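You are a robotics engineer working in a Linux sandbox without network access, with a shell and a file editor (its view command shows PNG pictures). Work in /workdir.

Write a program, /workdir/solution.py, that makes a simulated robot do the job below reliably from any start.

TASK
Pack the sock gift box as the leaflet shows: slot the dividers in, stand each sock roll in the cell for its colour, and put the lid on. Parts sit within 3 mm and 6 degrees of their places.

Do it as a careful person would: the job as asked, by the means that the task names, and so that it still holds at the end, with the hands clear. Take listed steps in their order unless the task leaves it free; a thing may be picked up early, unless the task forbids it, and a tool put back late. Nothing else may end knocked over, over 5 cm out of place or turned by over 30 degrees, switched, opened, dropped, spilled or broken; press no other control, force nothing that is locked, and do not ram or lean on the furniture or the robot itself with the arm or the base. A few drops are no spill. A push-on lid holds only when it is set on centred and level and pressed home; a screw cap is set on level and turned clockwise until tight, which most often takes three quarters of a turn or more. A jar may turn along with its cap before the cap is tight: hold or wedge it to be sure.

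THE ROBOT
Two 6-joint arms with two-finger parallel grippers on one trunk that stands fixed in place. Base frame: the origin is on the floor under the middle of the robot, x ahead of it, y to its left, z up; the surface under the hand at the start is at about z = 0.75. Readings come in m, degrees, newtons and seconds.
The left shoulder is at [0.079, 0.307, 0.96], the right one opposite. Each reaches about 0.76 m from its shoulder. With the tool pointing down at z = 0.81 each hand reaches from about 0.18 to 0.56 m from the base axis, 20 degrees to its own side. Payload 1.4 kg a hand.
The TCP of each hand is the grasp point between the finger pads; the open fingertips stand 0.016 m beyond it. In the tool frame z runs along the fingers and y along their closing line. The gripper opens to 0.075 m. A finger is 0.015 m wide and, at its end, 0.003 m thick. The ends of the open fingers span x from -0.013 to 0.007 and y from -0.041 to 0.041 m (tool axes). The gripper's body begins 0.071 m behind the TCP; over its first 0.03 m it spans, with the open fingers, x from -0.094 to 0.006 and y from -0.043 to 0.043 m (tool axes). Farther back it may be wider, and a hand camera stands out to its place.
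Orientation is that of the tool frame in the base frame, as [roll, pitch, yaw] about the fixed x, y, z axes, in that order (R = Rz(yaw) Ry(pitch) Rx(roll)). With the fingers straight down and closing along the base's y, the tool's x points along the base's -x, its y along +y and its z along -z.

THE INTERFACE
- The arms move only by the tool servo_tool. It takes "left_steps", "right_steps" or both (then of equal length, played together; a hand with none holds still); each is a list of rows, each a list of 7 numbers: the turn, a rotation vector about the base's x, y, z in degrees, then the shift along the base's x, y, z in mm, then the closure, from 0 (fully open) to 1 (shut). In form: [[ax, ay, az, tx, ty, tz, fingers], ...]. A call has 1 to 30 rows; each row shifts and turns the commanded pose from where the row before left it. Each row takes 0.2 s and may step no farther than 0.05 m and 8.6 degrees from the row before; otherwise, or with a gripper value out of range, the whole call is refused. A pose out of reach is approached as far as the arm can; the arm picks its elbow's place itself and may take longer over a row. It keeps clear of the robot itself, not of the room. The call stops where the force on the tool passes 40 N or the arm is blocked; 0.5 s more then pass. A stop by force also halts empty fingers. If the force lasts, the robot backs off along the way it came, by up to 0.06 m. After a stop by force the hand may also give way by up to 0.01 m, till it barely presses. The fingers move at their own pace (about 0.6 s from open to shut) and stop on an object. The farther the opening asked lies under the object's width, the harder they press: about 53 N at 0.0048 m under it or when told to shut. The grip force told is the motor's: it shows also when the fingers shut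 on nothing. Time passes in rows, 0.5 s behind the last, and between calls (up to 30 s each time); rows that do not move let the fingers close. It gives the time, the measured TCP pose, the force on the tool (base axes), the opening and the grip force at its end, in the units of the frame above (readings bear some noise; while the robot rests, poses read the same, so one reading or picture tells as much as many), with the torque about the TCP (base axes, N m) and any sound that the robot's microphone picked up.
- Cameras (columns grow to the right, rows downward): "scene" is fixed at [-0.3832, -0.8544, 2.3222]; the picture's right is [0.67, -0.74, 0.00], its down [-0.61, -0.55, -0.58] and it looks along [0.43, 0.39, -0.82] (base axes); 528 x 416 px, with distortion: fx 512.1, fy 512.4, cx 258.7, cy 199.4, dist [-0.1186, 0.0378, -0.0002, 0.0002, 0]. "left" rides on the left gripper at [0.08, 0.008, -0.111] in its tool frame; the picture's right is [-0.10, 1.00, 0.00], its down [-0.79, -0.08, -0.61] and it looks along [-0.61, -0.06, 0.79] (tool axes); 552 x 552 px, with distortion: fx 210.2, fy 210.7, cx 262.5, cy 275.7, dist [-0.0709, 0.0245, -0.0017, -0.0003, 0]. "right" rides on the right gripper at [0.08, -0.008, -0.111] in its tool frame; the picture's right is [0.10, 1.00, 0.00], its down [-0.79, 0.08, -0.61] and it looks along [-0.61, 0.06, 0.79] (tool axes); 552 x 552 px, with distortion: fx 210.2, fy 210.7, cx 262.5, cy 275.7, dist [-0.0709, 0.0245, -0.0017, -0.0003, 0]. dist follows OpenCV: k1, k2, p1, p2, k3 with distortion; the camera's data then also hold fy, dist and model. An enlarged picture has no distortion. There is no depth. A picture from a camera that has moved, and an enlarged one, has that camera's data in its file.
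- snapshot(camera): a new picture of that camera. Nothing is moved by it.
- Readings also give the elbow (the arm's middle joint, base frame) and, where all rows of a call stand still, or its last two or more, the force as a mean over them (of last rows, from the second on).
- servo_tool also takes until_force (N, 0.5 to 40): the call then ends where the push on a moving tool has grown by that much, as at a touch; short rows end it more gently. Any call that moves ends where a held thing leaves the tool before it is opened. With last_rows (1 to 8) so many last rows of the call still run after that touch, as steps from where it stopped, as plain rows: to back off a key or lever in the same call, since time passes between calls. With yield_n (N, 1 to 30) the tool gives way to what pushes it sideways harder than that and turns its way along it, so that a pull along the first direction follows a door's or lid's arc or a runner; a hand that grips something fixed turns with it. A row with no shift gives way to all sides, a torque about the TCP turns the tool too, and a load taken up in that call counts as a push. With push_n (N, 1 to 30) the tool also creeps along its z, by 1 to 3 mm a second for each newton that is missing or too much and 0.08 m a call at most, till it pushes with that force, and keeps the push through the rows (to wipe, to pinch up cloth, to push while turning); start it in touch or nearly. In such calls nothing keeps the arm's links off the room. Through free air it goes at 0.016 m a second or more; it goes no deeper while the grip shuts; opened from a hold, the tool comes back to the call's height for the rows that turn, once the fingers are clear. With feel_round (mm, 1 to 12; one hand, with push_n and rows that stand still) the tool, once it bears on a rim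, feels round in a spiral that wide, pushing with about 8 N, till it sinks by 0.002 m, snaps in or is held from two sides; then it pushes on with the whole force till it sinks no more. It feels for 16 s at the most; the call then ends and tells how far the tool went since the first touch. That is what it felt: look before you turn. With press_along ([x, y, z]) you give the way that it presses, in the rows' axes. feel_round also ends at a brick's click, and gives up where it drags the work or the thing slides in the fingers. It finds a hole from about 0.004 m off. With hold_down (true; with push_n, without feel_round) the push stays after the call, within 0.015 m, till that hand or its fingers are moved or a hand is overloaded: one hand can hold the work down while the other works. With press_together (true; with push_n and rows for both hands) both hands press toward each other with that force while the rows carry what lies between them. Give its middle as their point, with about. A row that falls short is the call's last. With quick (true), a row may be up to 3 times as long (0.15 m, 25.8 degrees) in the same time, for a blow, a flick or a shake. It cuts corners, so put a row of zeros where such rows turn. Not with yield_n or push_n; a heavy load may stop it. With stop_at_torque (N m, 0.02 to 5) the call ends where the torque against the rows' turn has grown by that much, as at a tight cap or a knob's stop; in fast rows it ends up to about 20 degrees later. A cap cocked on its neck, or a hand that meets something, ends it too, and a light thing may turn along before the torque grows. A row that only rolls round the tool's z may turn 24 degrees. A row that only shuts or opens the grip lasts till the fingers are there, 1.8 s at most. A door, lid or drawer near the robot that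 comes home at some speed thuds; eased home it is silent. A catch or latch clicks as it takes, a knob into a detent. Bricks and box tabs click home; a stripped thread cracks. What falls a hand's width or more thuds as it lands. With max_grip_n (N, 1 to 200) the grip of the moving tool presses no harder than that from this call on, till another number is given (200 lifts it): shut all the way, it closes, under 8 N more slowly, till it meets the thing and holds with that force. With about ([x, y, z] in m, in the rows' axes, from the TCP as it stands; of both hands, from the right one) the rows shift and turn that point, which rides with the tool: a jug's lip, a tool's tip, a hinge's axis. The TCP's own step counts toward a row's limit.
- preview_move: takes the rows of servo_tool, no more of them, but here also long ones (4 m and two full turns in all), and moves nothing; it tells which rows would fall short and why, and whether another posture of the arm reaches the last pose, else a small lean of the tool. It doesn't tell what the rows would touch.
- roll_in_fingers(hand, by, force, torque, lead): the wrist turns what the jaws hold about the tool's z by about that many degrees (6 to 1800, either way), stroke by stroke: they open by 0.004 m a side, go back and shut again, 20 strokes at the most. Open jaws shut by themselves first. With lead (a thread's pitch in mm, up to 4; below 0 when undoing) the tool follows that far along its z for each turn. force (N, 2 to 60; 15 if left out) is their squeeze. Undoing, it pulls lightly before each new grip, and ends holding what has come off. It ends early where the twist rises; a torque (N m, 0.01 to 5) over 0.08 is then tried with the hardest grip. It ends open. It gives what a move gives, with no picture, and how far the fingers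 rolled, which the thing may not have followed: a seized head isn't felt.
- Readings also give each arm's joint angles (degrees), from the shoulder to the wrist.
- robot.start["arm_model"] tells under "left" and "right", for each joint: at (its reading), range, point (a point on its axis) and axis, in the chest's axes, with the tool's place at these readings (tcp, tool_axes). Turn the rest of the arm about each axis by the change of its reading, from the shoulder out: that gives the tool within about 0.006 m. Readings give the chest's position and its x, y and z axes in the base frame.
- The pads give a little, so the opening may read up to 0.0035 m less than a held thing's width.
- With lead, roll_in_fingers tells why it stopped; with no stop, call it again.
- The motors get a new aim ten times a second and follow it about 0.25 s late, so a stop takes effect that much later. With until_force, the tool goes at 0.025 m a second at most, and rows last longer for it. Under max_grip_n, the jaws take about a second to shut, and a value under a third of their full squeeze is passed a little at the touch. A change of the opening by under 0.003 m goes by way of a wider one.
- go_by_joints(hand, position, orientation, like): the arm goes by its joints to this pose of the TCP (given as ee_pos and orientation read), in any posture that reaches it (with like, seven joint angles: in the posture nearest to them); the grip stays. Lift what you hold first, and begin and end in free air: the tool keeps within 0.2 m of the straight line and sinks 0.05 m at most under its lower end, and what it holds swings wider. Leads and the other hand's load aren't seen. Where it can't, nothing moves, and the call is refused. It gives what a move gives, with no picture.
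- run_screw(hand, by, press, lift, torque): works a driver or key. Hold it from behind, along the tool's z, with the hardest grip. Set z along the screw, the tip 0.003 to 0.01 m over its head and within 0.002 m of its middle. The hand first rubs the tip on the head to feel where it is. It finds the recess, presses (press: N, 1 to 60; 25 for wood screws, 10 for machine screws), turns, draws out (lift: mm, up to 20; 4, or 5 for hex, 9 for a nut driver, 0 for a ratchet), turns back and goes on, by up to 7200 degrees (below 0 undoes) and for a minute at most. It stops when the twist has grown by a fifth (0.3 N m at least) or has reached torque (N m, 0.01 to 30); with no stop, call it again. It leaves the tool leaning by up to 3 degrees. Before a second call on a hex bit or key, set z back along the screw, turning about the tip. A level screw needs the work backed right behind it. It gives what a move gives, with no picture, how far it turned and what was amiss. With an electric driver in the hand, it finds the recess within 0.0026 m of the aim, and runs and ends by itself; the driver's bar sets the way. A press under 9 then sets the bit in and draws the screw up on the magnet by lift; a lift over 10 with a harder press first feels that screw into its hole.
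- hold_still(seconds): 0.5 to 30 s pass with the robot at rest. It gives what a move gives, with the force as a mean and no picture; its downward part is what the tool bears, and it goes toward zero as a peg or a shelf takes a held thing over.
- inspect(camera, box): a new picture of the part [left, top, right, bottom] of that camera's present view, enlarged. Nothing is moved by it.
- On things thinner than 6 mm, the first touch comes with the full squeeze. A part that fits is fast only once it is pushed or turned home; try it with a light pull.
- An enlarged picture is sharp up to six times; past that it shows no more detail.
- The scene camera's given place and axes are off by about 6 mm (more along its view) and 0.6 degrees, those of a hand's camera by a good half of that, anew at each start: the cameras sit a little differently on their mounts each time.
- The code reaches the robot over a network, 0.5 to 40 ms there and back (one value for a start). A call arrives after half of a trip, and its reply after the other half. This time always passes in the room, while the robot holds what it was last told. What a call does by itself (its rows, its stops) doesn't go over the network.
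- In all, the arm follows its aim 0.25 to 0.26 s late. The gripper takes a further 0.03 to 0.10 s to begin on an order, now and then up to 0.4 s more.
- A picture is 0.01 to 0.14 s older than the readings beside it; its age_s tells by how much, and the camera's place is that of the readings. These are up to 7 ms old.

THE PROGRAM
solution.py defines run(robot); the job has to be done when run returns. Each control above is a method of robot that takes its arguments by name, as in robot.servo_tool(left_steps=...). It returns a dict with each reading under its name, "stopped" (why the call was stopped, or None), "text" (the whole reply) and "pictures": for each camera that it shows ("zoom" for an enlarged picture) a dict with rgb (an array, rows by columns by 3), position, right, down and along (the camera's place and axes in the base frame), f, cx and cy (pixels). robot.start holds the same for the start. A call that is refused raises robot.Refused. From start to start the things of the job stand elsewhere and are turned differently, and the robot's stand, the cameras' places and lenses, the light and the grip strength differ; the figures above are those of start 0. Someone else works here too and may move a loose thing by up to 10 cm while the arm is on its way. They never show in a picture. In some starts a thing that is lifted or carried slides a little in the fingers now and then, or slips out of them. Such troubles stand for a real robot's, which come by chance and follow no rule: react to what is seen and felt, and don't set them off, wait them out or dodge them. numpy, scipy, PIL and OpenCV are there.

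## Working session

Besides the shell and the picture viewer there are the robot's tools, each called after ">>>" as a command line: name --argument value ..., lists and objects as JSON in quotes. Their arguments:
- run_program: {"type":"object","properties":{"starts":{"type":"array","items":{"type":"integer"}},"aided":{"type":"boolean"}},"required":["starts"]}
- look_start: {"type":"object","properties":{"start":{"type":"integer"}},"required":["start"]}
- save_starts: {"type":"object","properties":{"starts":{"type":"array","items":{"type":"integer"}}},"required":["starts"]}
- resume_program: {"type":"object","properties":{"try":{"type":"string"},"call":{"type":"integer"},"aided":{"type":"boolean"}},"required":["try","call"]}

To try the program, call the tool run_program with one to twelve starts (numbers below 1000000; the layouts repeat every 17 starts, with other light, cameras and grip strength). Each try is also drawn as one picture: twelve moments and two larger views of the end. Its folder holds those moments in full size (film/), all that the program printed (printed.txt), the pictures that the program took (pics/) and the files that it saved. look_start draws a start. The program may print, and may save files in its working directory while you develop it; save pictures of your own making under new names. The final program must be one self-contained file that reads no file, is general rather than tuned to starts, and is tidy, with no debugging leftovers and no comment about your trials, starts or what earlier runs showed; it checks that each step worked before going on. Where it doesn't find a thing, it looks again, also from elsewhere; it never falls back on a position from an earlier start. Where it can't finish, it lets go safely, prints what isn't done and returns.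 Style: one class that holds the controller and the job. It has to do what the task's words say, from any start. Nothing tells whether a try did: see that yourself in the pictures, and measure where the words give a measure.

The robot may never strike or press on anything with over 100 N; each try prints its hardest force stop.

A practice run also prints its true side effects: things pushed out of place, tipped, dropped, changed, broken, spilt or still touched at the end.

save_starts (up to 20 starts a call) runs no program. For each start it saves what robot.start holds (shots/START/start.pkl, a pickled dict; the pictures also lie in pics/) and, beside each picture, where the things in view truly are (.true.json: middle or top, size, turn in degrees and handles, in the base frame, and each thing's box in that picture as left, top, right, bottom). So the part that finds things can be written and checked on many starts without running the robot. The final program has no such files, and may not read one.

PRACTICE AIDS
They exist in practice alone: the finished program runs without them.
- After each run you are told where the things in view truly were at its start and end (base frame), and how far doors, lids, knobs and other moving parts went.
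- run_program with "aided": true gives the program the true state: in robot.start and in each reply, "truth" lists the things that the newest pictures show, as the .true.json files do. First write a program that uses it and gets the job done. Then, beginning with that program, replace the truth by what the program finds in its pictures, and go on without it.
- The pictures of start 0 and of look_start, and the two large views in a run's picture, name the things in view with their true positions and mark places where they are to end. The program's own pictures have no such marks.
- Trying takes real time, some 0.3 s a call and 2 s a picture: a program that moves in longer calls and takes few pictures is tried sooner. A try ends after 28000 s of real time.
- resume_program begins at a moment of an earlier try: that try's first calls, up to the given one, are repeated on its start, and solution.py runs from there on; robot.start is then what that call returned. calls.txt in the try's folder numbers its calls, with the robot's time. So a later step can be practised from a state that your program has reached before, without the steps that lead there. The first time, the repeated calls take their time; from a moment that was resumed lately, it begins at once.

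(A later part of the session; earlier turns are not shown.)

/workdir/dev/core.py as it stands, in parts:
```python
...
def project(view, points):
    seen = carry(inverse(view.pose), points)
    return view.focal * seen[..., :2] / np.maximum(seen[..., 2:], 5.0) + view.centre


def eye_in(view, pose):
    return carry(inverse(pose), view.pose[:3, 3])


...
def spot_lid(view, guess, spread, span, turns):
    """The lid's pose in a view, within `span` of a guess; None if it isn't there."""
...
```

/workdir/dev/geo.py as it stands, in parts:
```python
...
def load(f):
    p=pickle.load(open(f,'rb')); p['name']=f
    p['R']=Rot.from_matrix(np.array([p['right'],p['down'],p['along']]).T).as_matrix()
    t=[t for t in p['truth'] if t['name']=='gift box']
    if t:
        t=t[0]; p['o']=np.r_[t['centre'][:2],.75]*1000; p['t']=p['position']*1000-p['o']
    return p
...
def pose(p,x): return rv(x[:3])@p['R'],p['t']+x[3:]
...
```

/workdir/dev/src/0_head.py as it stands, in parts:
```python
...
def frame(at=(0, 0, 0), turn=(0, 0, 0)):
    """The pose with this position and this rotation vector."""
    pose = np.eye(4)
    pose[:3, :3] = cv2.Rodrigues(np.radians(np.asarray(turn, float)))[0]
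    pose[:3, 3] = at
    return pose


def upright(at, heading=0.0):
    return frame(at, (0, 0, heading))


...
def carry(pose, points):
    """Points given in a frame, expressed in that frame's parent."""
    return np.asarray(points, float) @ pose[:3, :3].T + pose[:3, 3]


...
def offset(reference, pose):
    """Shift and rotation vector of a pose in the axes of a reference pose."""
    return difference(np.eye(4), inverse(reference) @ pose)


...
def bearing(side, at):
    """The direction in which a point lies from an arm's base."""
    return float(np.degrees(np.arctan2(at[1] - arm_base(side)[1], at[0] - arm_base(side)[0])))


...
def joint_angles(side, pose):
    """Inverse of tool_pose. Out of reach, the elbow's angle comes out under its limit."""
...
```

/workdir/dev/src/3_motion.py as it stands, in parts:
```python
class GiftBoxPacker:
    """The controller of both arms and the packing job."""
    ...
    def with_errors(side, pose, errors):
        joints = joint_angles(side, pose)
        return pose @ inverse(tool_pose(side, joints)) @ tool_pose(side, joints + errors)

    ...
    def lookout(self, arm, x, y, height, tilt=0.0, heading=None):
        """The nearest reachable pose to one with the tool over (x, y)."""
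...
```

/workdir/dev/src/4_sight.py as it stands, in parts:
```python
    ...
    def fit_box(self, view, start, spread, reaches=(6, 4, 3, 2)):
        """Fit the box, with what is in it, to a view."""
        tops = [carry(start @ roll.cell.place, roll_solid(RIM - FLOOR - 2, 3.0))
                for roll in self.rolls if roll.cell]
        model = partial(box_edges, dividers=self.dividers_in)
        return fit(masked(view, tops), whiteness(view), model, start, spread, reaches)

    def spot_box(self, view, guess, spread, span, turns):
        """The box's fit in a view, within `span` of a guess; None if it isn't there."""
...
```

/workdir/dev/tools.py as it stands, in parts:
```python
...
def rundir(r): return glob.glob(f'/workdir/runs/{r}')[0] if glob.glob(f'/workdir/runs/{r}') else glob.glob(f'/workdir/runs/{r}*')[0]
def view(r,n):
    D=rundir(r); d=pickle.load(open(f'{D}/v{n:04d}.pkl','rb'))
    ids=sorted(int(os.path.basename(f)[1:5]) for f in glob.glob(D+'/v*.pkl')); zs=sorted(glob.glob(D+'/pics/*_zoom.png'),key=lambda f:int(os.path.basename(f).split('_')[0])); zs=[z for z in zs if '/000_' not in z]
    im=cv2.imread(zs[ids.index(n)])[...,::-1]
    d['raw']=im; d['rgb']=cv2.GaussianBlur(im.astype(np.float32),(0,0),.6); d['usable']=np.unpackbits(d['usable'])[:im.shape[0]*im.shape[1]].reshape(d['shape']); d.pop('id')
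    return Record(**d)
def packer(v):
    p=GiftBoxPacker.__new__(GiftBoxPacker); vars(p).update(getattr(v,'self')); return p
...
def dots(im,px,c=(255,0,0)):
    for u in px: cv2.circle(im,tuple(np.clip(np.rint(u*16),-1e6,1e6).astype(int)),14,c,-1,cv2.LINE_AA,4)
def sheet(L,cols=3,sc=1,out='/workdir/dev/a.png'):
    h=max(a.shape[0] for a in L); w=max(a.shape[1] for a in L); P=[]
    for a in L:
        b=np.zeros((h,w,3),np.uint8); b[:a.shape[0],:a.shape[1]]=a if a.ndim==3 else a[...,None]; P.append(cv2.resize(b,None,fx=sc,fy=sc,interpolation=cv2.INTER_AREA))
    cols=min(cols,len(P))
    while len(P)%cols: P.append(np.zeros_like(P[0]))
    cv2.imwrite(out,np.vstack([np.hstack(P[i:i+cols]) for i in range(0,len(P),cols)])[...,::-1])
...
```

```bash
cd /workdir/dev; cat tools.py; ./lg 012_start3 -g | tail -50; ls ../runs/012_start3 | head -50; ls ../runs/012_start3/film
```

```text
import pickle,glob,os,sys,cv2,numpy as np
from core import *
np.set_printoptions(precision=2,suppress=True,linewidth=200)
def rundir(r): return glob.glob(f'/workdir/runs/{r}')[0] if glob.glob(f'/workdir/runs/{r}') else glob.glob(f'/workdir/runs/{r}*')[0]
def view(r,n):
    D=rundir(r); d=pickle.load(open(f'{D}/v{n:04d}.pkl','rb'))
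    ids=sorted(int(os.path.basename(f)[1:5]) for f in glob.glob(D+'/v*.pkl')); zs=sorted(glob.glob(D+'/pics/*_zoom.png'),key=lambda f:int(os.path.basename(f).split('_')[0])); zs=[z for z in zs if '/000_' not in z]
    im=cv2.imread(zs[ids.index(n)])[...,::-1]
    d['raw']=im; d['rgb']=cv2.GaussianBlur(im.astype(np.float32),(0,0),.6); d['usable']=np.unpackbits(d['usable'])[:im.shape[0]*im.shape[1]].reshape(d['shape']); d.pop('id')
    return Record(**d)
def packer(v):
    p=GiftBoxPacker.__new__(GiftBoxPacker); vars(p).update(getattr(v,'self')); return p
def views(r,by=None):
    for f in sorted(glob.glob(rundir(r)+'/v*.pkl')):
        if by is None or pickle.load(open(f,'rb'))['by'] in by: yield int(f[-8:-4])
def dots(im,px,c=(255,0,0)):
    for u in px: cv2.circle(im,tuple(np.clip(np.rint(u*16),-1e6,1e6).astype(int)),14,c,-1,cv2.LINE_AA,4)
def sheet(L,cols=3,sc=1,out='/workdir/dev/a.png'):
    h=max(a.shape[0] for a in L); w=max(a.shape[1] for a in L); P=[]
    for a in L:
        b=np.zeros((h,w,3),np.uint8); b[:a.shape[0],:a.shape[1]]=a if a.ndim==3 else a[...,None]; P.append(cv2.resize(b,None,fx=sc,fy=sc,interpolation=cv2.INTER_AREA))
    cols=min(cols,len(P))
    while len(P)%cols: P.append(np.zeros_like(P[0]))
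    cv2.imwrite(out,np.vstack([np.hstack(P[i:i+cols]) for i in range(0,len(P),cols)])[...,::-1])
if __name__=='__main__':  # tools.py run cols scale n n n : views with their best fits
    r=sys.argv[1]; L=[]
    for n in map(int,sys.argv[4:]):
        v=view(r,n); im=v.raw.copy(); F=[]
        if os.path.exists(f'{rundir(r)}/v{n:04d}.fits'):
            with open(f'{rundir(r)}/v{n:04d}.fits','rb') as f:
                while f.peek(1): F.append(pickle.load(f))
        cv2.drawContours(im,cv2.findContours(v.usable,cv2.RETR_LIST,cv2.CHAIN_APPROX_SIMPLE)[0],-1,(0,120,255),1); txt=f'{n} {v.by}'
        for k,name in enumerate(sorted({f[0] for f in F}-{'box_outline'})):
            G=sorted([f for f in F if f[0]==name],key=lambda f:-f[2]*f[3])
            for g in (G[:1] if name[:3] in('box','fin','lid') else G): dots(im,g[1],[(255,0,0),(255,0,255),(0,255,255)][k%3])
            txt+=f' {name[:3]} {G[0][2]:.2f}/{G[0][3]}'
        cv2.putText(im,txt,(4,20),0,.65,(0,0,0),4); cv2.putText(im,txt,(4,20),0,.65,(255,255,0),1); L.append(im)
    sheet(L,int(sys.argv[2]),float(sys.argv[3]))
#50 lid [-0.7 -1.5 46.3 0.1 -0.3 -0.] 
#50 guide [0.9 1.6 3.8 -0.1 0.3 0.] 
#52 under [0. 0. -0. -0. -0. -0.] 0.93 27 
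#52 lid [-0.8 -0.5 46.5 0.1 -0.3 0.1] 
#52 guide [1.1 0.7 3.6 -0.1 0.3 -0.1] 
#54 under [-0. 0. -0. 0. 0. -0.1] 0.96 54 
#54 lid [1.2 1.3 50.3 0.1 0.2 -0.] 
#54 guide [-1.3 -1.2 -0.3 -0.1 -0.2 0.] 
#56 under [-0. 0. -0. 0. 0. -0.] 0.96 54 
#56 lid [0.1 1.5 49.5 0.1 0.1 -0.] 
#56 guide [-0.3 -1.5 0.5 -0.1 -0.1 0.] 
#58 under [0.1 0. 0. -0. 0. 0.1] 0.93 27 
#58 lid [-0.9 0.6 48.5 -0. 0.2 -0.1] 
#58 guide [0.6 -0.7 1.5 0. -0.2 0.1] 
#60 under [-0.1 0. -0. 0. 0. -0.1] 0.96 54 
#60 lid [-0.4 0.9 50.5 -0. 0.1 -0.] 
#60 guide [0.3 -0.9 -0.5 0. -0.1 0.] 
#62 under [0. 0. 0. 0. 0. 0.] 0.96 50 
#62 lid [-0.6 0.6 50.5 -0.1 0.1 0.] 
#62 guide [0.5 -0.8 -0.5 0.1 -0.1 -0.] 
#64 under [-0. 0.1 -0. 0. 0. 0.] 0.91 32 
#64 lid [-0.8 -0.1 50.1 -0.3 0.1 -0.] 
#64 guide [0.7 -0.2 -0.1 0.3 -0.1 0.] 
#71 caught 9.23 
#76 eased 3.53 -8.6 
#76 home -8.6 
#76 >> press right 12 
#86 >> seat_lid right . . 
#87 lid [18. 8.5 18. -1. 0.7 0.9] 
Traceback (most recent call last): 
 File "/workdir/dev/wrap.py",line 57,in run 
 try: (body or Dev.run)(p) 
 ~~~~~~~~~~~~~~~~~^^^ 
 File "solution.py",line 7,in body 
 if b in((49,-5),(39,-20)): p.find_lid(); p.close_box() 
 ~~~~~~~~~~~^^ 
 File "/workdir/dev/wrap.py",line 45,in f 
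 return getattr(core.GiftBoxPacker,name)(s,*a,**k) 
 ~~~~~~~~~~~~~~~~~~~~~~~~~~~~~~~~^^^^^^^^^^ 
 File "/workdir/dev/core.py",line 1533,in close_box 
 self.seat_lid(arm,scene,plan.place) 
 ~~~~~~~~~~~~~^^^^^^^^^^^^^^^^^^^^^^^^ 
 File "/workdir/dev/wrap.py",line 45,in f 
 return getattr(core.GiftBoxPacker,name)(s,*a,**k) 
 ~~~~~~~~~~~~~~~~~~~~~~~~~~~~~~~~^^^^^^^^^^ 
 File "/workdir/dev/core.py",line 1521,in seat_lid 
 raise RuntimeError("the lid doesn't sit home") 
RuntimeError: the lid doesn't sit home 
 
END 87 calls 105.5 s; real 151 
calls.txt
film
film.png
log.txt
pics
printed.txt
s0000.pkl
s0002.pkl
s0003.pkl
s0011.pkl
s0013.pkl
s0022.pkl
s0024.pkl
s0025.pkl
s0027.pkl
s0043.pkl
s0076.pkl
s0086.pkl
solution.py
start.pkl
v0002.fits
v0002.pkl
v0005.fits
v0005.pkl
v0007.fits
v0007.pkl
v0009.fits
v0009.pkl
v0011.fits
v0011.pkl
v0015.fits
v0015.pkl
v0017.fits
v0017.pkl
v0019.fits
v0019.pkl
v0021.fits
v0021.pkl
v0024.fits
v0024.pkl
v0027.fits
v0027.pkl
v0029.fits
v0029.pkl
v0033.fits
v0033.pkl
v0043.fits
v0043.pkl
v0045.fits
v0045.pkl
00_0s.png
01_12s.png
02_20s.png
03_32s.png
04_37s.png
05_55s.png
06_61s.png
07_73s.png
08_79s.png
09_91s.png
10_97s.png
11_106s.png
```

```bash
cd /workdir/dev; ./lg 012_start3 63 90 -v | cut -c1-170 | head -50; rm -f a.png; python3 tools.py 012_start3 2 1 64 87
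```

```text
 #63 t80.9 r n2 d [0.4 -0.6 -0.5] at [480.4 -49.2 865.3] F [1.8,1.0,-1.2] op 40.5 g 57.0 
#64 under [-0. 0.1 -0. 0. 0. 0.] 0.91 32 
#64 lid [-0.8 -0.1 50.1 -0.3 0.1 -0.] 
#64 guide [0.7 -0.2 -0.1 0.3 -0.1 0.] 
 #65 t81.9 r n2 d [0.5 -0.2 -3.5] at [481.1 -48.4 865.] F [0.0,0.0,0.2] op 40.5 g 57.2 
 #66 t82.8 r n2 d [-0.1 -0.8 -3.5] at [480.6 -49. 861.9] F [-0.4,-0.1,-0.1] op 40.5 g 57.1 
 #67 t83.7 r n2 d [0.4 -0.4 -3.5] at [480.7 -50. 859.3] F [0.4,-0.4,-1.4] op 40.5 g 56.7 
 #68 t84.7 r n2 d [0.3 0.4 -3.5] at [481.5 -49.6 856.1] F [0.5,-0.1,-0.2] op 40.5 g 57.0 
 #69 t85.6 r n2 d [-0.4 0.1 -3.5] at [481.4 -49.6 852.9] F [0.6,0.8,0.1] op 40.5 g 56.7 
 #70 t86.5 r n2 d [-0.3 0.1 -3.5] at [481.2 -49.3 850.5] F [-0.2,-0.6,0.5] op 40.5 g 56.6 
 #71 t87.4 r n2 d [-0.2 -0.1 -3.5] at [481.7 -50.2 848.9] F [-0.2,-0.6,1.2] op 40.5 g 56.6 
#71 caught 9.23 
 #72 t91.3 r n17 d [0. 0. 0.] at [482.1 -50.8 843.2] F [1.6,1.9,-1.6] op 40.5 g 57.1 
 #72 TRUE gift box [488,-50,771] y-90 t0 
 #73 t92.2 r n2 d [-0.9 1.1 -3.5] at [481.6 -50. 842.6] F [-0.4,0.5,0.2] op 40.5 g 56.8 
 #74 t93.1 r n2 d [-0.5 0.4 -3.5] at [480.7 -49.6 837.7] F [0.3,-0.3,-0.7] op 40.5 g 57.0 
 #75 t94.0 r n2 d [0.2 0.1 -3.5] at [479.8 -48.9 833.9] F [0.1,1.1,-0.1] op 40.5 g 56.8 
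 #76 t95.0 r n2 d [0.9 -0.5 -3.5] at [480.2 -49.4 831.1] F [-0.7,0.1,0.0] op 40.5 g 57.2 
#76 eased 3.53 -8.6 
#76 home -8.6 
#76 >> press right 12 
 #77 t95.9 r n2 d [0. 0. -5.] at [481.3 -49. 830.5] F [-0.3,-1.0,2.1] op 40.5 g 56.0 
 #78 t96.8 r n2 d [0. 0. -5.] at [484.1 -48.1 830.1] F [-1.1,0.0,3.0] op 40.3 g 56.7 
 #78 TRUE gift box [490,-48,771] y-90 t0 
 #79 t97.7 r n2 d [0. 0. -5.] at [487.5 -46. 829.8] F [-2.2,-0.7,4.7] op 40.3 g 56.1 
 #79 TRUE gift box [493,-46,771] y-90 t0 
 #80 t98.6 r n2 d [0. 0. -5.] at [490.8 -44. 829.5] F [-2.9,-1.3,4.8] op 40.3 g 56.5 
 #80 TRUE gift box [497,-44,771] y-89 t0 
 #81 t99.7 r n2 d [0. 0. -5.] at [494. -42.8 829.2] F [-0.4,0.0,5.0] op 40.3 g 56.4 
 #81 TRUE gift box [500,-43,771] y-89 t0 
 #82 t100.6 r n2 d [0. 0. -5.] at [495.7 -40.8 828.7] F [-1.9,-1.2,6.2] op 40.3 g 56.5 
 #82 TRUE gift box [502,-41,771] y-89 t0 
 #83 t101.5 r n2 d [0. 0. -5.] at [498.6 -39.4 828.1] F [-2.2,-0.9,5.4] op 40.3 g 56.1 
 #83 TRUE gift box [505,-39,771] y-89 t0 
 #84 t102.5 r n2 d [15.2 7.8 29.8] at [499.9 -40. 829.5] F [0.0,0.3,2.5] op 40.3 g 56.1 
 #85 t103.6 r n2 d [0. 0. 0.] at [499.4 -39.3 829.4] F [0.3,1.4,1.1] op 75.0 g 0.1 
 #86 t105.5 r n7 d [0. 0. 55.3] at [498. -39.8 877.4] F [-0.2,-0.3,-0.7] op 75.0 g 0.0 
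#86 >> seat_lid right . . 
#87 lid [18. 8.5 18. -1. 0.7 0.9] 
Traceback (most recent call last): 
 File "/workdir/dev/wrap.py",line 57,in run 
 try: (body or Dev.run)(p) 
 ~~~~~~~~~~~~~~~~~^^^ 
 File "solution.py",line 7,in body 
 if b in((49,-5),(39,-20)): p.find_lid(); p.close_box() 
 ~~~~~~~~~~~^^ 
 File "/workdir/dev/wrap.py",line 45,in f 
 return getattr(core.GiftBoxPacker,name)(s,*a,**k) 
 ~~~~~~~~~~~~~~~~~~~~~~~~~~~~~~~~^^^^^^^^^^ 
 File "/workdir/dev/core.py",line 1533,in close_box 
```

View /workdir/dev/a.png

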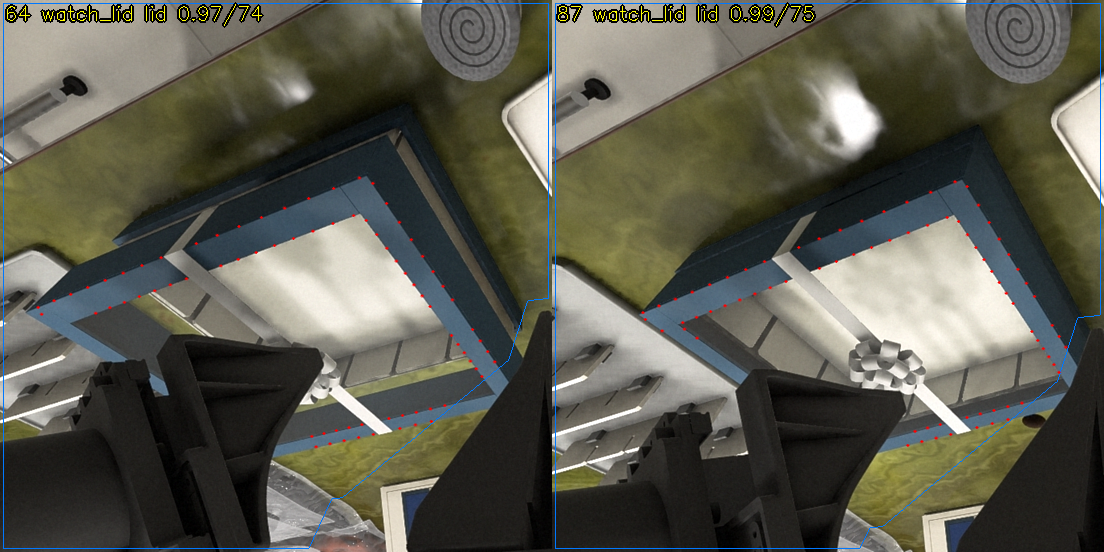

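```bash
cd /workdir/dev; rm -f a.png; cat > t.py <<'E'
from tools import *
L=[]
for n,(x0,y0) in((87,(270,100)),(87,(70,190)),(64,(300,90)),(64,(20,180))):
    v=view('012_start3',n); im=v.raw[y0:y0+170,x0:x0+220].astype(np.float32)
    im=(255*(im/130).clip(0,1)**.7).astype(np.uint8)
    L.append(cv2.resize(im,None,fx=3,fy=3,interpolation=cv2.INTER_CUBIC))
sheet(L,2,1)
E
python3 t.py; python3 - <<'E'
import json,glob
d=json.load(open(glob.glob('/workdir/shots/3/pics/*scene*.true.json')[0]))
print(str(d)[:1500])
E
```

```text
{'time_s': 0.0, 'things': [{'name': 'gift box', 'centre': [0.49, -0.05, 0.771], 'size': [0.224, 0.173, 0.042], 'yaw': -90.0, 'tilt': 0, 'foot_top_z': [0.75, 0.792], 'box': [228, 176, 313, 252]}, {'name': 'long divider', 'centre': [0.54, -0.365, 0.772], 'size': [0.209, 0.003, 0.036], 'yaw': -90.0, 'tilt': 0, 'foot_top_z': [0.754, 0.79], 'box': [315, 268, 352, 345]}, {'name': 'long divider', 'centre': [0.58, -0.365, 0.772], 'size': [0.209, 0.003, 0.036], 'yaw': -90.0, 'tilt': 0, 'foot_top_z': [0.754, 0.79], 'box': [328, 262, 368, 340]}, {'name': 'short divider', 'centre': [0.42, -0.365, 0.772], 'size': [0.158, 0.003, 0.036], 'yaw': -90.0, 'tilt': 0, 'foot_top_z': [0.754, 0.79], 'box': [284, 316, 302, 352]}, {'name': 'short divider', 'centre': [0.46, -0.365, 0.772], 'size': [0.158, 0.003, 0.036], 'yaw': -90.0, 'tilt': 0, 'foot_top_z': [0.754, 0.79], 'box': [295, 303, 317, 347]}, {'name': 'short divider', 'centre': [0.5, -0.365, 0.772], 'size': [0.158, 0.003, 0.036], 'yaw': -90.0, 'tilt': 0, 'foot_top_z': [0.754, 0.79], 'box': [313, 297, 332, 341]}, {'name': 'pink sock roll', 'centre': [0.521, 0.165, 0.78], 'size': [0.042, 0.042, 0.052], 'yaw': -78.0, 'tilt': 0, 'foot_top_z': [0.754, 0.806], 'box': [247, 147, 261, 166]}, {'name': 'yellow sock roll', 'centre':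 [0.438, 0.217, 0.78], 'size': [0.042, 0.042, 0.052], 'yaw': -41.0, 'tilt': 0, 'foot_top_z': [0.754, 0.806], 'box': [216, 141, 230, 162]}, {'name': 'green sock roll', 'centre': [0.567, 0.291, 0.78], 'size': [0.042, 0.042, 0.0
```

View /workdir/dev/a.png

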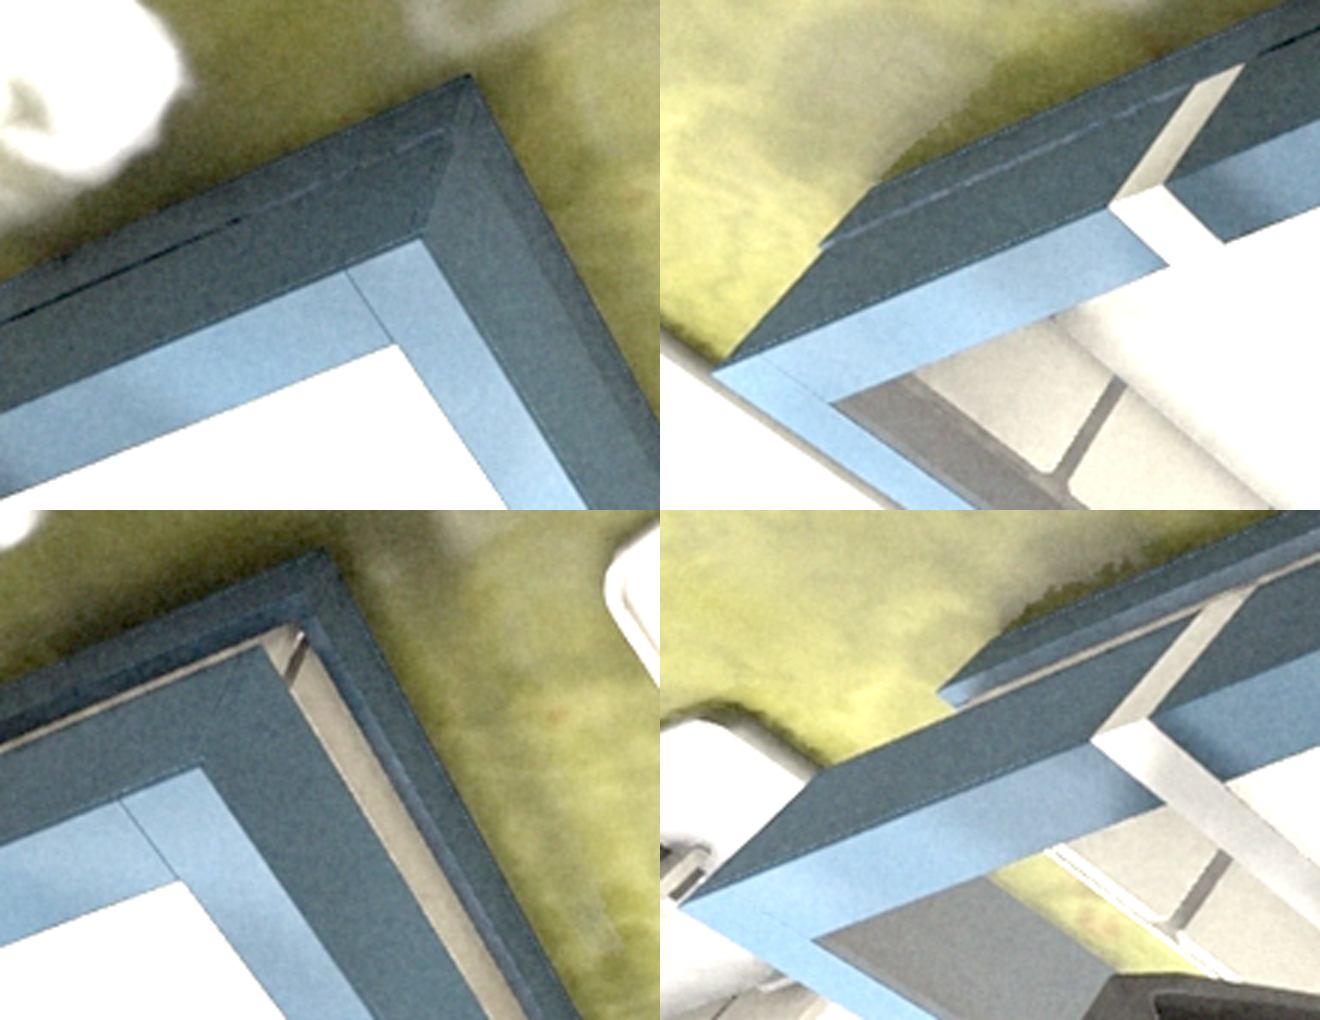

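```bash
cd /workdir/dev; rm -f a.png; cat > t.py <<'E'
from tools import *
L=[]
for n,rel,(x0,y0) in((87,(18,8.5,18),(360,110)),(64,(0,0,50),(340,100))):
    v=view('012_start3',n); p=packer(v)
    g=p.box@frame(rel)
    lid=spot_lid(v,g,(8,8,6,4,4,3),16,range(-8,9,2)); print(offset(p.box,lid), lid[:3,3], eye_in(v,lid))
    S=8
    im=v.raw[y0:y0+90,x0:x0+90].astype(np.float32)
    im=(255*(im/130).clip(0,1)**.7).astype(np.uint8)
    im=cv2.resize(im,None,fx=S,fy=S,interpolation=cv2.INTER_CUBIC)
    for a in ((-86.5,100),(-70,112)):
      for z in range(-20,42,5):
        u=(project(v,carry(lid,(*a,z)))-(x0,y0)+.5)*S-.5
        dots(im,[u]); cv2.putText(im,str(z),tuple((u+(4,4)).astype(int)),0,.4,(255,255,0),1)
    L.append(im)
sheet(L,2,1)
E
python3 t.py
```

```text
[18.2  10.26 20.12 -0.03  0.33  0.95] [508.49 -38.31 770.12] [-166.95  208.27  265.99]
[-2.52  0.9  54.01 -0.17  0.44 -0.28] [487.8  -47.71 804.01] [-151.11  214.03  232.42]
```

View /workdir/dev/a.png

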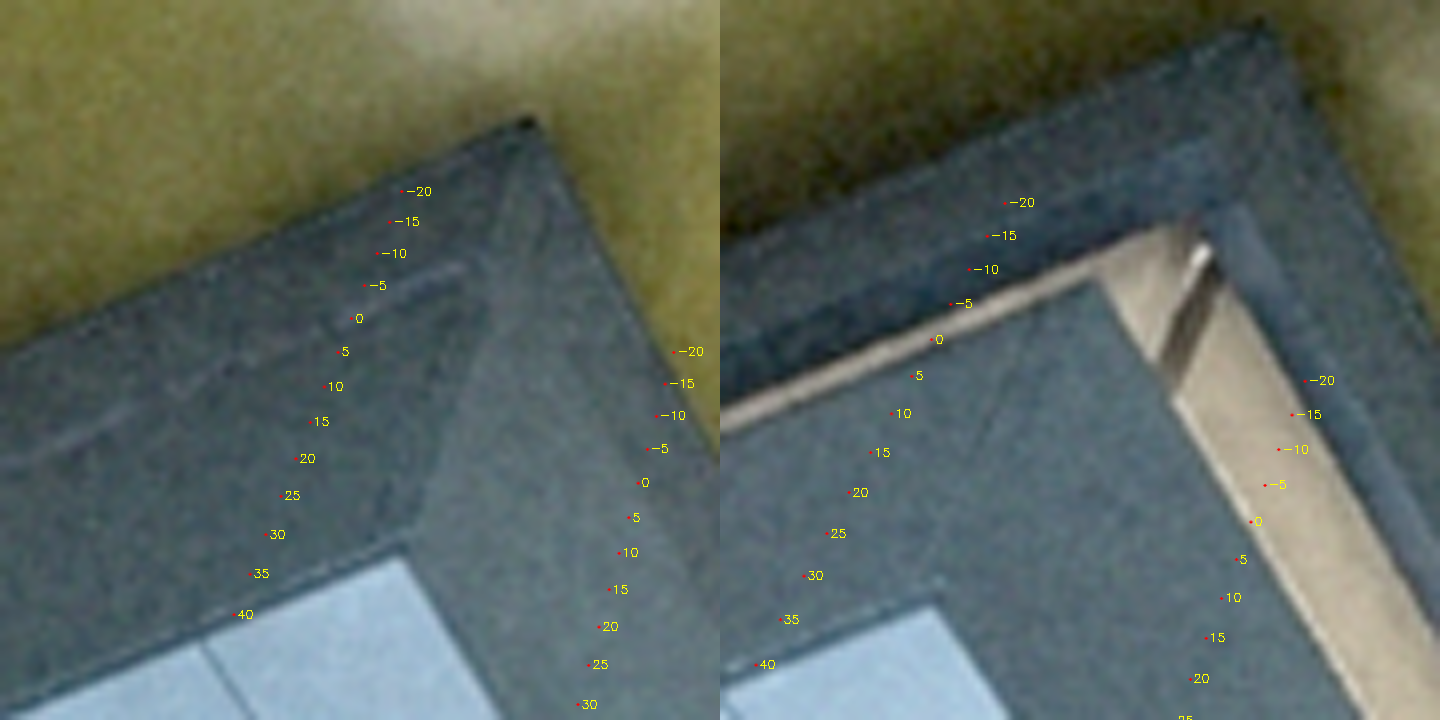

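```bash
cd /workdir/dev; ./lg 012_start3 0 48 -g | cut -c1-150; echo; ./lg 012_start13 25 400 -t | cut -c1-220
```

```text
#0 >> find_box 
#2 box [38.3 108.8 -7. -1.3 0.8 4.4] 0.79 139 [0.3 0.2 0.4 0.2 0.2 0.1] 
#2 >> calibrate right 
#3 >> calibrate_mount right 
#7 box [9. -3.8 -3.4 -1.7 -0.1 -1.] 0.97 175 [0.2 0.1 0.4 0.2 0.2 0.1] 
#9 box [-3.6 2.7 2.2 -1.4 -1.5 -0.8] 0.96 188 [0.2 0.1 0.2 0.1 0.1 0.1] 
#11 box [-4. 2.7 2.4 -0.7 0.1 0.5] 0.96 163 [0.1 0.1 0.1 0.1 0.2 0.1] 
#11 >> calibrate left 
#13 >> calibrate_mount left 
#17 box [-1.2 -1.9 -5. -0.7 2. -0.7] 0.84 151 [0.2 0.1 0.3 0.2 0.2 0.1] 
#19 box [-2.2 -0.3 2.4 0.5 -0.9 0.7] 0.89 175 [0.2 0.1 0.2 0.1 0.1 0.] 
#21 box [0.1 -2.4 2.5 0.7 -1.1 -0.] 0.95 184 [0.1 0.1 0.1 0.2 0.1 0.1] 
#22 >> find_lid 
#24 >> close_box 
#25 >> stand_by 
#27 box [-8.6 3.4 2. 1.2 -0.5 0.3] 0.78 155 [0.2 0.2 0.3 0.1 0.1 0.1] 
#27 plan 4.0 52.0 
#27 >> take_lid right . 
#29 hover [-1. 6.8 2.9 -0. -0.2 0.3] 
#33 hover [-1. 1.3 -0.1 0. 0.1 0.1] 
#43 held [0.2 -0.3 0.4 -0. 0.1 -0.1] 40.5 
#43 >> put_lid right . . . 
#45 under [3.9 -0.1 0. 0. 0. -0.2] 0.94 31 
#45 lid [-4. -7.7 56.7 -1.2 1.5 1.2] 
#46 under [0.1 0. 0. 0. 0. 0.] 0.94 29 
#46 lid [-5.3 -7.8 58.3 -1.8 2.1 0.9] 
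#46 guide [3.2 6.1 -8.6 1.8 -2.1 -0.9] 
#48 under [-0.1 0. -0. 0. 0. -0.] 0.96 54 
#48 lid [3. -2.1 57.7 0.6 -0.9 0.5] 
#48 guide [-2.1 2.7 -7.6 -0.6 0.9 -0.5] 

#25 >> find_rolls . 
#41 rolls (yellow [413. 131.]) (grey [413. 62.]) (pink [487. 67.]) (grey [559. 67.]) (red [414. 200.]) (red [479. 249.]) (pink [474. 334.]) (green [554. 196.]) (blue [553. 265.]) (green [727. 13.]) (blue [360. 365.]) (ye
#41 >> carry_roll . 
#41 move right red [413.7 199.6] to red [532.4 -229.8] tilt 36 54.71 8.45 3.14 
#41 >> take_roll . 
#45 hover [13. 6.5 1.6 1.5 -1.4 -0.] 
#49 hover [1.2 -3.1 1.2 0.1 -0.1 -0.] 
#53 hover [-3.4 -4.7 3.3 -0.8 0.4 0.] 
#56 hover [-0.4 0.1 0.3 0.6 0. -0.] 
 #63 TRUE red [427,197,797] y-154 t1 
#64 held [0.5 0.2 0.4 0.1 0.2 -0.] 0.97 40.3 
#64 >> put_roll . . 
 #65 TRUE red [538,-223,845] y160 t1 
#67 held [-0.1 0. 0. 0.1 -0. 0.] 1.0 40.3 
 #68 TRUE red [543,-226,839] y159 t1 
 #70 TRUE red [539,-227,826] y159 t0 
 #72 TRUE red [540,-228,817] y159 t1 
 #73 TRUE red [541,-229,806] y158 t1 
 #74 TRUE red [540,-229,796] y158 t1 
 #75 TRUE red [541,-229,786] y158 t1 
 #76 TRUE red [541,-229,783] y158 t1 
 #77 TRUE red [541,-229,780] y158 t1 
#78 stood [-0.8 0.8 -0.9 0. 0.2 0.] 
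 #79 TRUE red [542,-229,780] y158 t1 
 #80 TRUE gift box [491,-154,771] y-90 t0; red [542,-233,780] y157 t0 
#83 judged red [3.2 -4.4 -1.5 0.1 0.4 -0.] 
#83 >> carry_roll . 
#83 move right red [531. -230.9] to red [531. -230.9] tilt 22 8.35 8.35 3.7 
#83 >> take_roll . 
#85 hover [2.1 -4. -0.9 -0.2 0.3 -0.] 
#88 hover [-0.1 -2.2 -0.2 0. 0.1 -0.] 
 #92 TRUE red [543,-233,780] y157 t0 
#92 >> carry_roll . 
#92 move right red [531. -230.9] to red [531. -230.9] tilt 22 8.35 8.35 3.2 
#92 >> take_roll . 
#94 hover [1.8 -3.6 -1.1 -0.2 0.3 -0.] 
#97 hover [0.4 -2.5 0. 0.1 -0. -0.] 
#102 >> carry_roll . 
#102 move right red [531. -230.9] to red [531. -230.9] tilt 22 8.35 8.35 2.7 
#102 >> take_roll . 
#104 hover [1.9 -3.4 -1.1 -0.1 0.4 -0.] 
#108 hover [0.1 -2. 0.2 -0. -0.1 0.] 
 #117 TRUE red [538,-234,799] y157 t1 
#118 held [0.3 0.2 0.6 0. 0.3 -0.] 1.0 40.3 
#118 >> put_roll . . 
 #119 TRUE red [537,-228,844] y157 t0 
#121 held [0.1 -0. -0.1 -0. 0. -0.] 0.98 40.3 
 #122 TRUE red [540,-228,838] y157 t1 
 #124 TRUE red [539,-229,829] y157 t1 
 #126 TRUE red [538,-229,819] y157 t0 
 #127 TRUE red [540,-228,809] y157 t1 
 #128 TRUE red [537,-229,798] y157 t0 
 #129 TRUE red [541,-228,789] y157 t1 
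 #130 TRUE red [538,-229,784] y157 t0 
 #131 TRUE red [539,-229,784] y157 t0 
 #132 TRUE red [538,-229,781] y157 t0 
 #133 TRUE red [538,-229,780] y157 t0 
 #134 TRUE red [539,-229,780] y157 t0 
#134 stood [0.4 0.2 0.1 -0. -0.2 -0.] 
 #136 TRUE gift box [492,-157,771] y-91 t0; red [539,-231,780] y157 t0 
#139 judged red [-2.5 3.2 0.3 -0.1 0.1 -0.] 
END 139 calls 150.1 s; real 233 
```

```bash
cd /workdir/dev; ./lg 012_start13 65 84 -v | cut -c1-170; rm -f a.png; python3 tools.py 012_start13 3 0.8 66 71 67 82 83 138
```

```text
 #65 t88.8 r n16 d [113.5 -429.5 37.2] at [534.6 -222.9 880.2] F [0.9,0.4,-0.2] op 40.3 g 30.2 
 #65 TRUE red [538,-223,845] y160 t1 
#66 box [0.3 -2.8 -0.2 -0.1 0.2 -0.8] 0.99 92 [0.2 0.1 0.3 0.1 0.2 0.1] 
#67 held [-0.1 0. 0. 0.1 -0. 0.] 1.0 40.3 
#67 guide [1.7 -4.2 -17.5 -0. -0.7 -1.2] 
 #68 t90.1 r n3 d [1.3 -3.4 -12.] at [538.2 -225.5 873.7] F [0.4,-0.1,-0.8] op 40.3 g 30.5 
 #68 TRUE red [543,-226,839] y159 t1 
#69 track [-0.4 0.3 -0.3 -0.1 -0. -0.] 0.99 85 [0.3 0.1 0.3 0.1 0.2 0.1] 
#69 guide [-2.4 -1.2 -10.9 -0.2 0.8 -0.] 
 #70 t91.1 r n2 d [-2. -1. -10.9] at [535. -227.1 860.4] F [-3.2,0.6,-0.2] op 40.3 g 30.7 
 #70 TRUE red [539,-227,826] y159 t0 
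#71 track [1.2 -1. -1.8 -0.1 -1.2 -0.] 0.88 77 [0.3 0.1 0.3 0.1 0.2 0.1] 
#71 guide [-0.2 -0.5 1.5 -0.1 -1.1 -0.] 
 #72 t92.1 r n2 d [0.5 -0.5 -10.] at [535.1 -226.7 852.] F [-2.8,0.4,1.0] op 40.3 g 30.7 
 #72 TRUE red [540,-228,817] y159 t1 
 #73 t93.0 r n2 d [0.4 -0.8 -10.] at [536.3 -228.9 840.9] F [0.6,0.3,0.8] op 40.3 g 30.9 
 #73 TRUE red [541,-229,806] y158 t1 
 #74 t93.9 r n2 d [-0.6 0.9 -10.] at [535.3 -228.7 830.8] F [-0.3,0.3,0.3] op 40.3 g 30.5 
 #74 TRUE red [540,-229,796] y158 t1 
 #75 t94.8 r n2 d [0.3 0.8 -10.] at [535.7 -227.8 821.8] F [-0.8,-0.5,0.2] op 40.3 g 30.5 
 #75 TRUE red [541,-229,786] y158 t1 
 #76 t95.7 r n2 d [-0. 0.1 -3.5] at [536.2 -227.7 818.2] F [-0.3,0.4,-1.0] op 40.3 g 30.8 
 #76 TRUE red [541,-229,783] y158 t1 
 #77 t96.7 r n2 d [-0.4 -0. -3.5] at [536.1 -226.6 815.8] F [1.8,0.9,2.3] op 40.3 g 30.7 
 #77 TRUE red [541,-229,780] y158 t1 
 #78 t97.6 r n2 d [-0.4 -0.9 -3.5] at [536.5 -228.5 815.1] F [-0.2,0.2,4.9] op 40.3 g 30.9 
#78 stood [-0.8 0.8 -0.9 0. 0.2 0.] 
 #79 t98.3 r n1 d [1. 0.2 5.3] at [536.6 -227.5 815.7] F [1.4,0.3,0.7] op 40.3 g 31.1 
 #79 TRUE red [542,-229,780] y158 t1 
 #80 t99.5 r n1 d [0. 0. 0.] at [537.1 -227.6 815.6] F [0.4,0.6,-0.2] op 49.3 g 0.0 
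 #80 TRUE gift box [491,-154,771] y-90 t0; red [542,-233,780] y157 t0 
 #81 t101.2 r n6 d [0. 0. 49.5] at [534.8 -228.1 858.8] F [1.0,0.4,-0.2] op 49.3 g 0.0 
#82 box [-0.4 -0.8 1. 0. -0.3 -0.5] 0.76 66 [0.6 0.1 0.3 0.2 0.4 0.1] 
#83 judged red [3.2 -4.4 -1.5 0.1 0.4 -0.] 
#83 >> carry_roll . 
#83 move right red [531. -230.9] to red [531. -230.9] tilt 22 8.35 8.35 3.7 
#83 >> take_roll . 
 #84 t103.1 r n5 d [3.1 2.6 -1.6] at [540.2 -224.4 865.1] F [0.5,0.8,0.3] op 49.3 g 0.0 
```

View /workdir/dev/a.png

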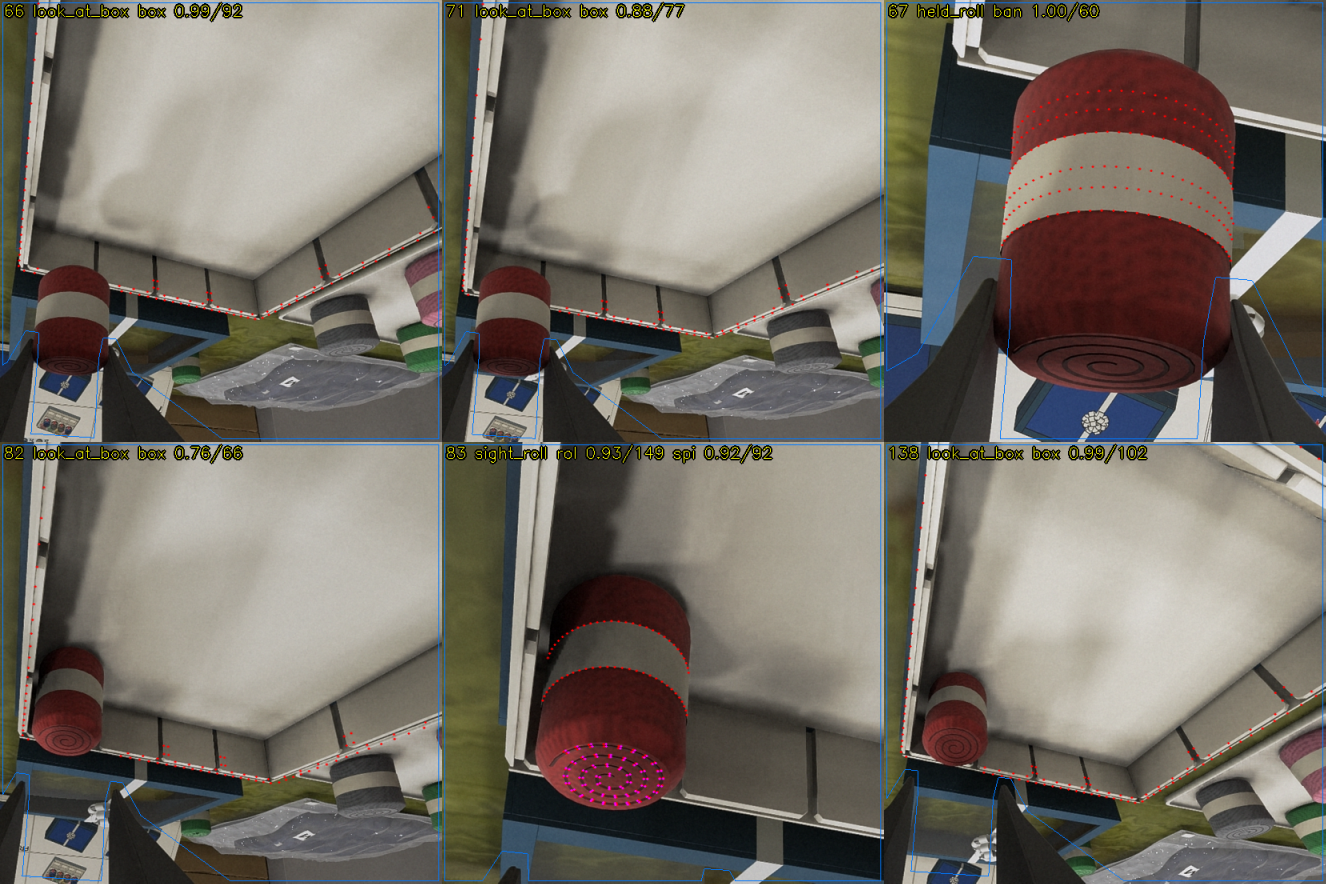

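```bash
cd /workdir/dev; ./lg 012_start1 0 14 -v | cut -c1-330 | head -20; grep -h -o "TEXT.*" ../runs/012_start1/log.txt | head -2; cat > t.py <<'E'
from tools import *
import time
s=pickle.load(open(sorted(glob.glob(rundir('012_start1')+'/v*.pkl'))[-1],'rb'))['self']
p=GiftBoxPacker.__new__(GiftBoxPacker); vars(p).update(s)
arm=p.right; ahead=bearing('right',p.box[:,3]); x,y,_=carry(upright(p.box[:3,3],ahead),(-120,0,0))
g=p.with_errors('right',p.lookout(arm,x,y,150,35,ahead),-arm.errors); print(g[:3,3],carry(g,arm.mount[:3,3]),joint_angles('right',g))
E
python3 t.py
```

```text
#0 >> find_box 
 #1 t1.8 l n6 d [-42.1 97.8 -19.4] at [249.5 510.2 951.9] F [0.5,-0.1,-0.1] op 75.0 g 0.1 
 #1 TRUE gift box [390,-200,771] y-90 t0; long [440,-515,772] y-90 t0; long [480,-515,772] y-90 t0; short [320,-515,772] y-90 t0; short [360,-515,772] y-90 t0; short [400,-515,772] y-90 t0; pink [606,11,776] y-111 t0; yellow [321,
 #2 t3.9 r n8 d [137.6 115.6 -31.4] at [445.8 -131.3 981.8] F [-1.5,-1.4,-0.6] op 0.0 g 37.6 
#3 box [-48.6 -33.8 -1.7 1.4 -1.6 2.3] 0.95 136 [0.2 0.1 0.2 0.2 0.3 0.] 
#3 >> calibrate right 
 #4 t6.5 r n8 d [-91.8 -77.7 -121.3] at [353.1 -207.1 859.7] F [1.1,1.0,-0.6] op 0.0 g 38.2 
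 #4 TRUE gift box [339,-217,771] y-90 t0 
#4 >> calibrate_mount right 
 #5 t8.4 r n4 d [0. 0. 0.] at [352.2 -207.4 858.9] F [-0.6,0.3,-0.4] op 74.7 g 0.0 
 #7 t10.5 r n7 d [44.9 14. 150.] at [396.4 -195. 1008.5] F [-0.8,-1.3,-1.4] op 74.7 g 0.0 
#8 box [-54.1 -15. -3.3 1.2 -2. -0.2] 0.99 200 [0.1 0.1 0.2 0.2 0.3 0.] 
 #9 t12.5 r n9 d [-175.5 -56. -105.2] at [262.5 -238.3 929.1] F [0.9,2.0,1.8] op 74.7 g 0.0 TEXT right hand out of reach,approached as far as the arm can: row 6 (row 6: the arm would meet the robot's body; short by 0.013 m and 2.0
 #10 t13.4 r n5 d [-39.5 -12.3 -24.3] at [262. -238.6 928.7] F [0.5,0.2,1.3] op 74.7 g 0.1 TEXT right hand out of reach,approached as far as the arm can: row 2 (row 2: the arm would meet the robot's body; short by 0.024 m and 4.0 
 #11 t14.4 r n5 d [-39. -12. -23.9] at [262. -238.6 928.7] F [0.8,0.6,0.5] op 74.7 g 0.0 TEXT right hand out of reach,approached as far as the arm can: row 2 (row 2: the arm would meet the robot's body; short by 0.024 m and 4.0 de
Traceback (most recent call last): 
 File "/workdir/dev/wrap.py",line 57,in run 
 try: (body or Dev.run)(p) 
 ~~~~~~~~~~~~~~~~~^^^ 
 File "solution.py",line 6,in body 
TEXT right hand out of reach, approached as far as the arm can: row 6 (row 6: the arm would meet the robot's body; short by 0.013 m and 2.0 degrees)
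TEXT right hand out of reach, approached as far as the arm can: row 2 (row 2: the arm would meet the robot's body; short by 0.024 m and 4.0 degrees)
[ 286.83 -229.42  900.  ] [ 164.13 -274.36  942.68] [ 17.28 -28.61 148.47  25.14   0.     0.  ]
```

```bash
cd /workdir/dev; cat > t.py <<'E'
from tools import *
import time,re
def kicks(p,v,best,spread,K):
    n=0
    while best.support<0.95:
        c=max((p.fit_box(v,best.pose@frame(k),spread,(8,6,4,3,2)) for k in K),key=lambda f:f.count*f.support); n+=1
        if c.count*c.support<=best.count*best.support+2: break
        best=c
    return best,n
K=[(4,0,0),(-4,0,0),(0,4,0),(0,-4,0),(0,0,5),(0,0,-5)]
tot=0
for r in sorted(glob.glob('/workdir/runs/01[12]_*')):
    r=os.path.basename(r)
    ns=sorted({int(m) for m in re.findall(r'^#(\d+) box ',open(rundir(r)+'/log.txt').read(),re.M)})
    for n in ns[1:]:
        v=view(r,n); p=packer(v)
        if not hasattr(p,'rolls'): p.rolls=[]
        arm=p.arms[v.side]
        if not arm.sighted: continue
        sp=(8,8,4,1.5,1.5,3); t=time.time()
        f=p.spot_box(v,p.box,sp,12,(-2,0,2)); t1=time.time()-t; tot+=1
        if f is None: print(r,n,'none'); continue
        g,k=kicks(p,v,f,sp,K)
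        if f.support<.85 or g is not f: print(r,n,v.side,'%.2f %d -> %.2f %d'%(f.support,f.count,g.support,g.count),offset(f.pose,g.pose),k,'%.2f %.2f'%(t1,time.time()-t))
print(tot)
E
python3 t.py
```

```text
011_start13 20 left 0.91 137 -> 0.91 154 [-0.07  0.07  0.13  0.08  0.15 -0.01] 2 0.09 0.34
011_start13 114 none
011_start13 115 none
011_start13 117 none
011_start13 118 none
011_start13 120 none
011_start13 121 none
011_start13 123 none
011_start13 124 none
011_start2 20 left 0.86 138 -> 0.99 142 [-2.11  0.17  0.9   0.36 -0.43  0.12] 1 0.08 0.21
011_start5 10 none
011_start5 11 none
011_start7 241 right 0.85 147 -> 0.85 147 [0. 0. 0. 0. 0. 0.] 1 0.08 0.21
012_start13 20 left 0.65 129 -> 0.91 180 [-1.72  8.27  2.21 -1.09  0.54 -0.46] 3 0.09 0.47
012_start13 82 right 0.76 66 -> 0.89 80 [ 2.18 -3.44 -2.15 -0.05 -0.86 -0.1 ] 2 0.08 0.32
012_start3 27 left 0.78 155 -> 0.95 191 [ 3.89 -3.   -3.57 -0.93  0.74 -0.61] 1 0.09 0.22
012_start7 98 left 0.77 92 -> 0.77 92 [0. 0. 0. 0. 0. 0.] 1 0.08 0.20
012_start7 135 left 0.86 92 -> 0.86 96 [ 0.02 -0.04  0.01 -0.04 -0.08  0.  ] 2 0.08 0.32
012_start7 153 left 0.93 91 -> 0.93 99 [-0.02  0.05 -0.04  0.04  0.08 -0.02] 2 0.08 0.31
96
```

```bash
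cd /workdir/dev; rm -f a.png; ./lg 012_start7 40 400 | cut -c1-150 | grep -v ">>"; python3 tools.py 012_start7 3 0.8 98 135 153
```

```text
#46 rolls (pink [275. 424.]) (yellow [216. 348.]) (red [299. 350.]) (green [348. 285.]) (green [356. 372.]) (blue [416. 421.]) (grey [420. 217.]) (blu
#46 move left red [380.5 530.9] to red [394. -73.9] tilt 22 35.77 -48.22 4.0 
#49 move left red [334.2 559.9] to red [394. -73.9] tilt 22 43.46 -48.22 4.0 
#51 hover [-10.3 5.9 0.6 0.7 -0.2 -0.] 
#53 hover [0.3 0. 0.5 0.1 -0.1 -0.] 
#62 held [0.7 0.2 0.8 0.2 0.2 -0.] 1.0 40.6 
#65 held [0. 0. 0. 0.1 -0. 0.] 0.98 40.6 
#79 stood [-0.3 0.9 -0.2 0. 0. 0.1] 
#84 judged red [0.1 -1.6 0.2 0.4 0.1 0.] 
#84 move left blue [415.6 421.8] to blue [343.1 -75.] tilt 22 18.91 -30.95 3.78 
#86 hover [-0.1 0.5 1.3 -0.4 -1. 0.] 
#88 hover [0.1 0.2 0.4 0.1 -0.1 -0.] 
#96 held [1. -0.1 0.3 -0.2 0.5 0.] 0.97 40.6 
#99 held [-0. 0. 0. 0.1 -0. -0.] 1.0 40.6 
#113 stood [-1.1 1.3 -0. 0.3 0.3 -0.1] 
#118 judged blue [2.2 -0.4 0.5 0.3 0.1 0.] 
#118 move left green [347.9 284.6] to green [394.3 -23.7] tilt 22 -3.05 -54.08 3.9 
#120 hover [-0.8 -0.2 0.8 0.4 -0.2 -0.] 
#122 hover [0.2 -1.3 0.1 -0. -0. 0.] 
#133 held [-0.5 0.1 -0.5 0. 0.5 -0.] 0.97 40.6 
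#136 held [-0.1 0. 0.1 0. -0. 0.] 1.0 40.6 
#149 stood [-0.7 -0.2 -0.4 0.3 -0. -0.] 
#154 judged green [1.1 -0.3 0.6 0.6 0.2 0.] 
END 154 calls 161.4 s; real 295 
```

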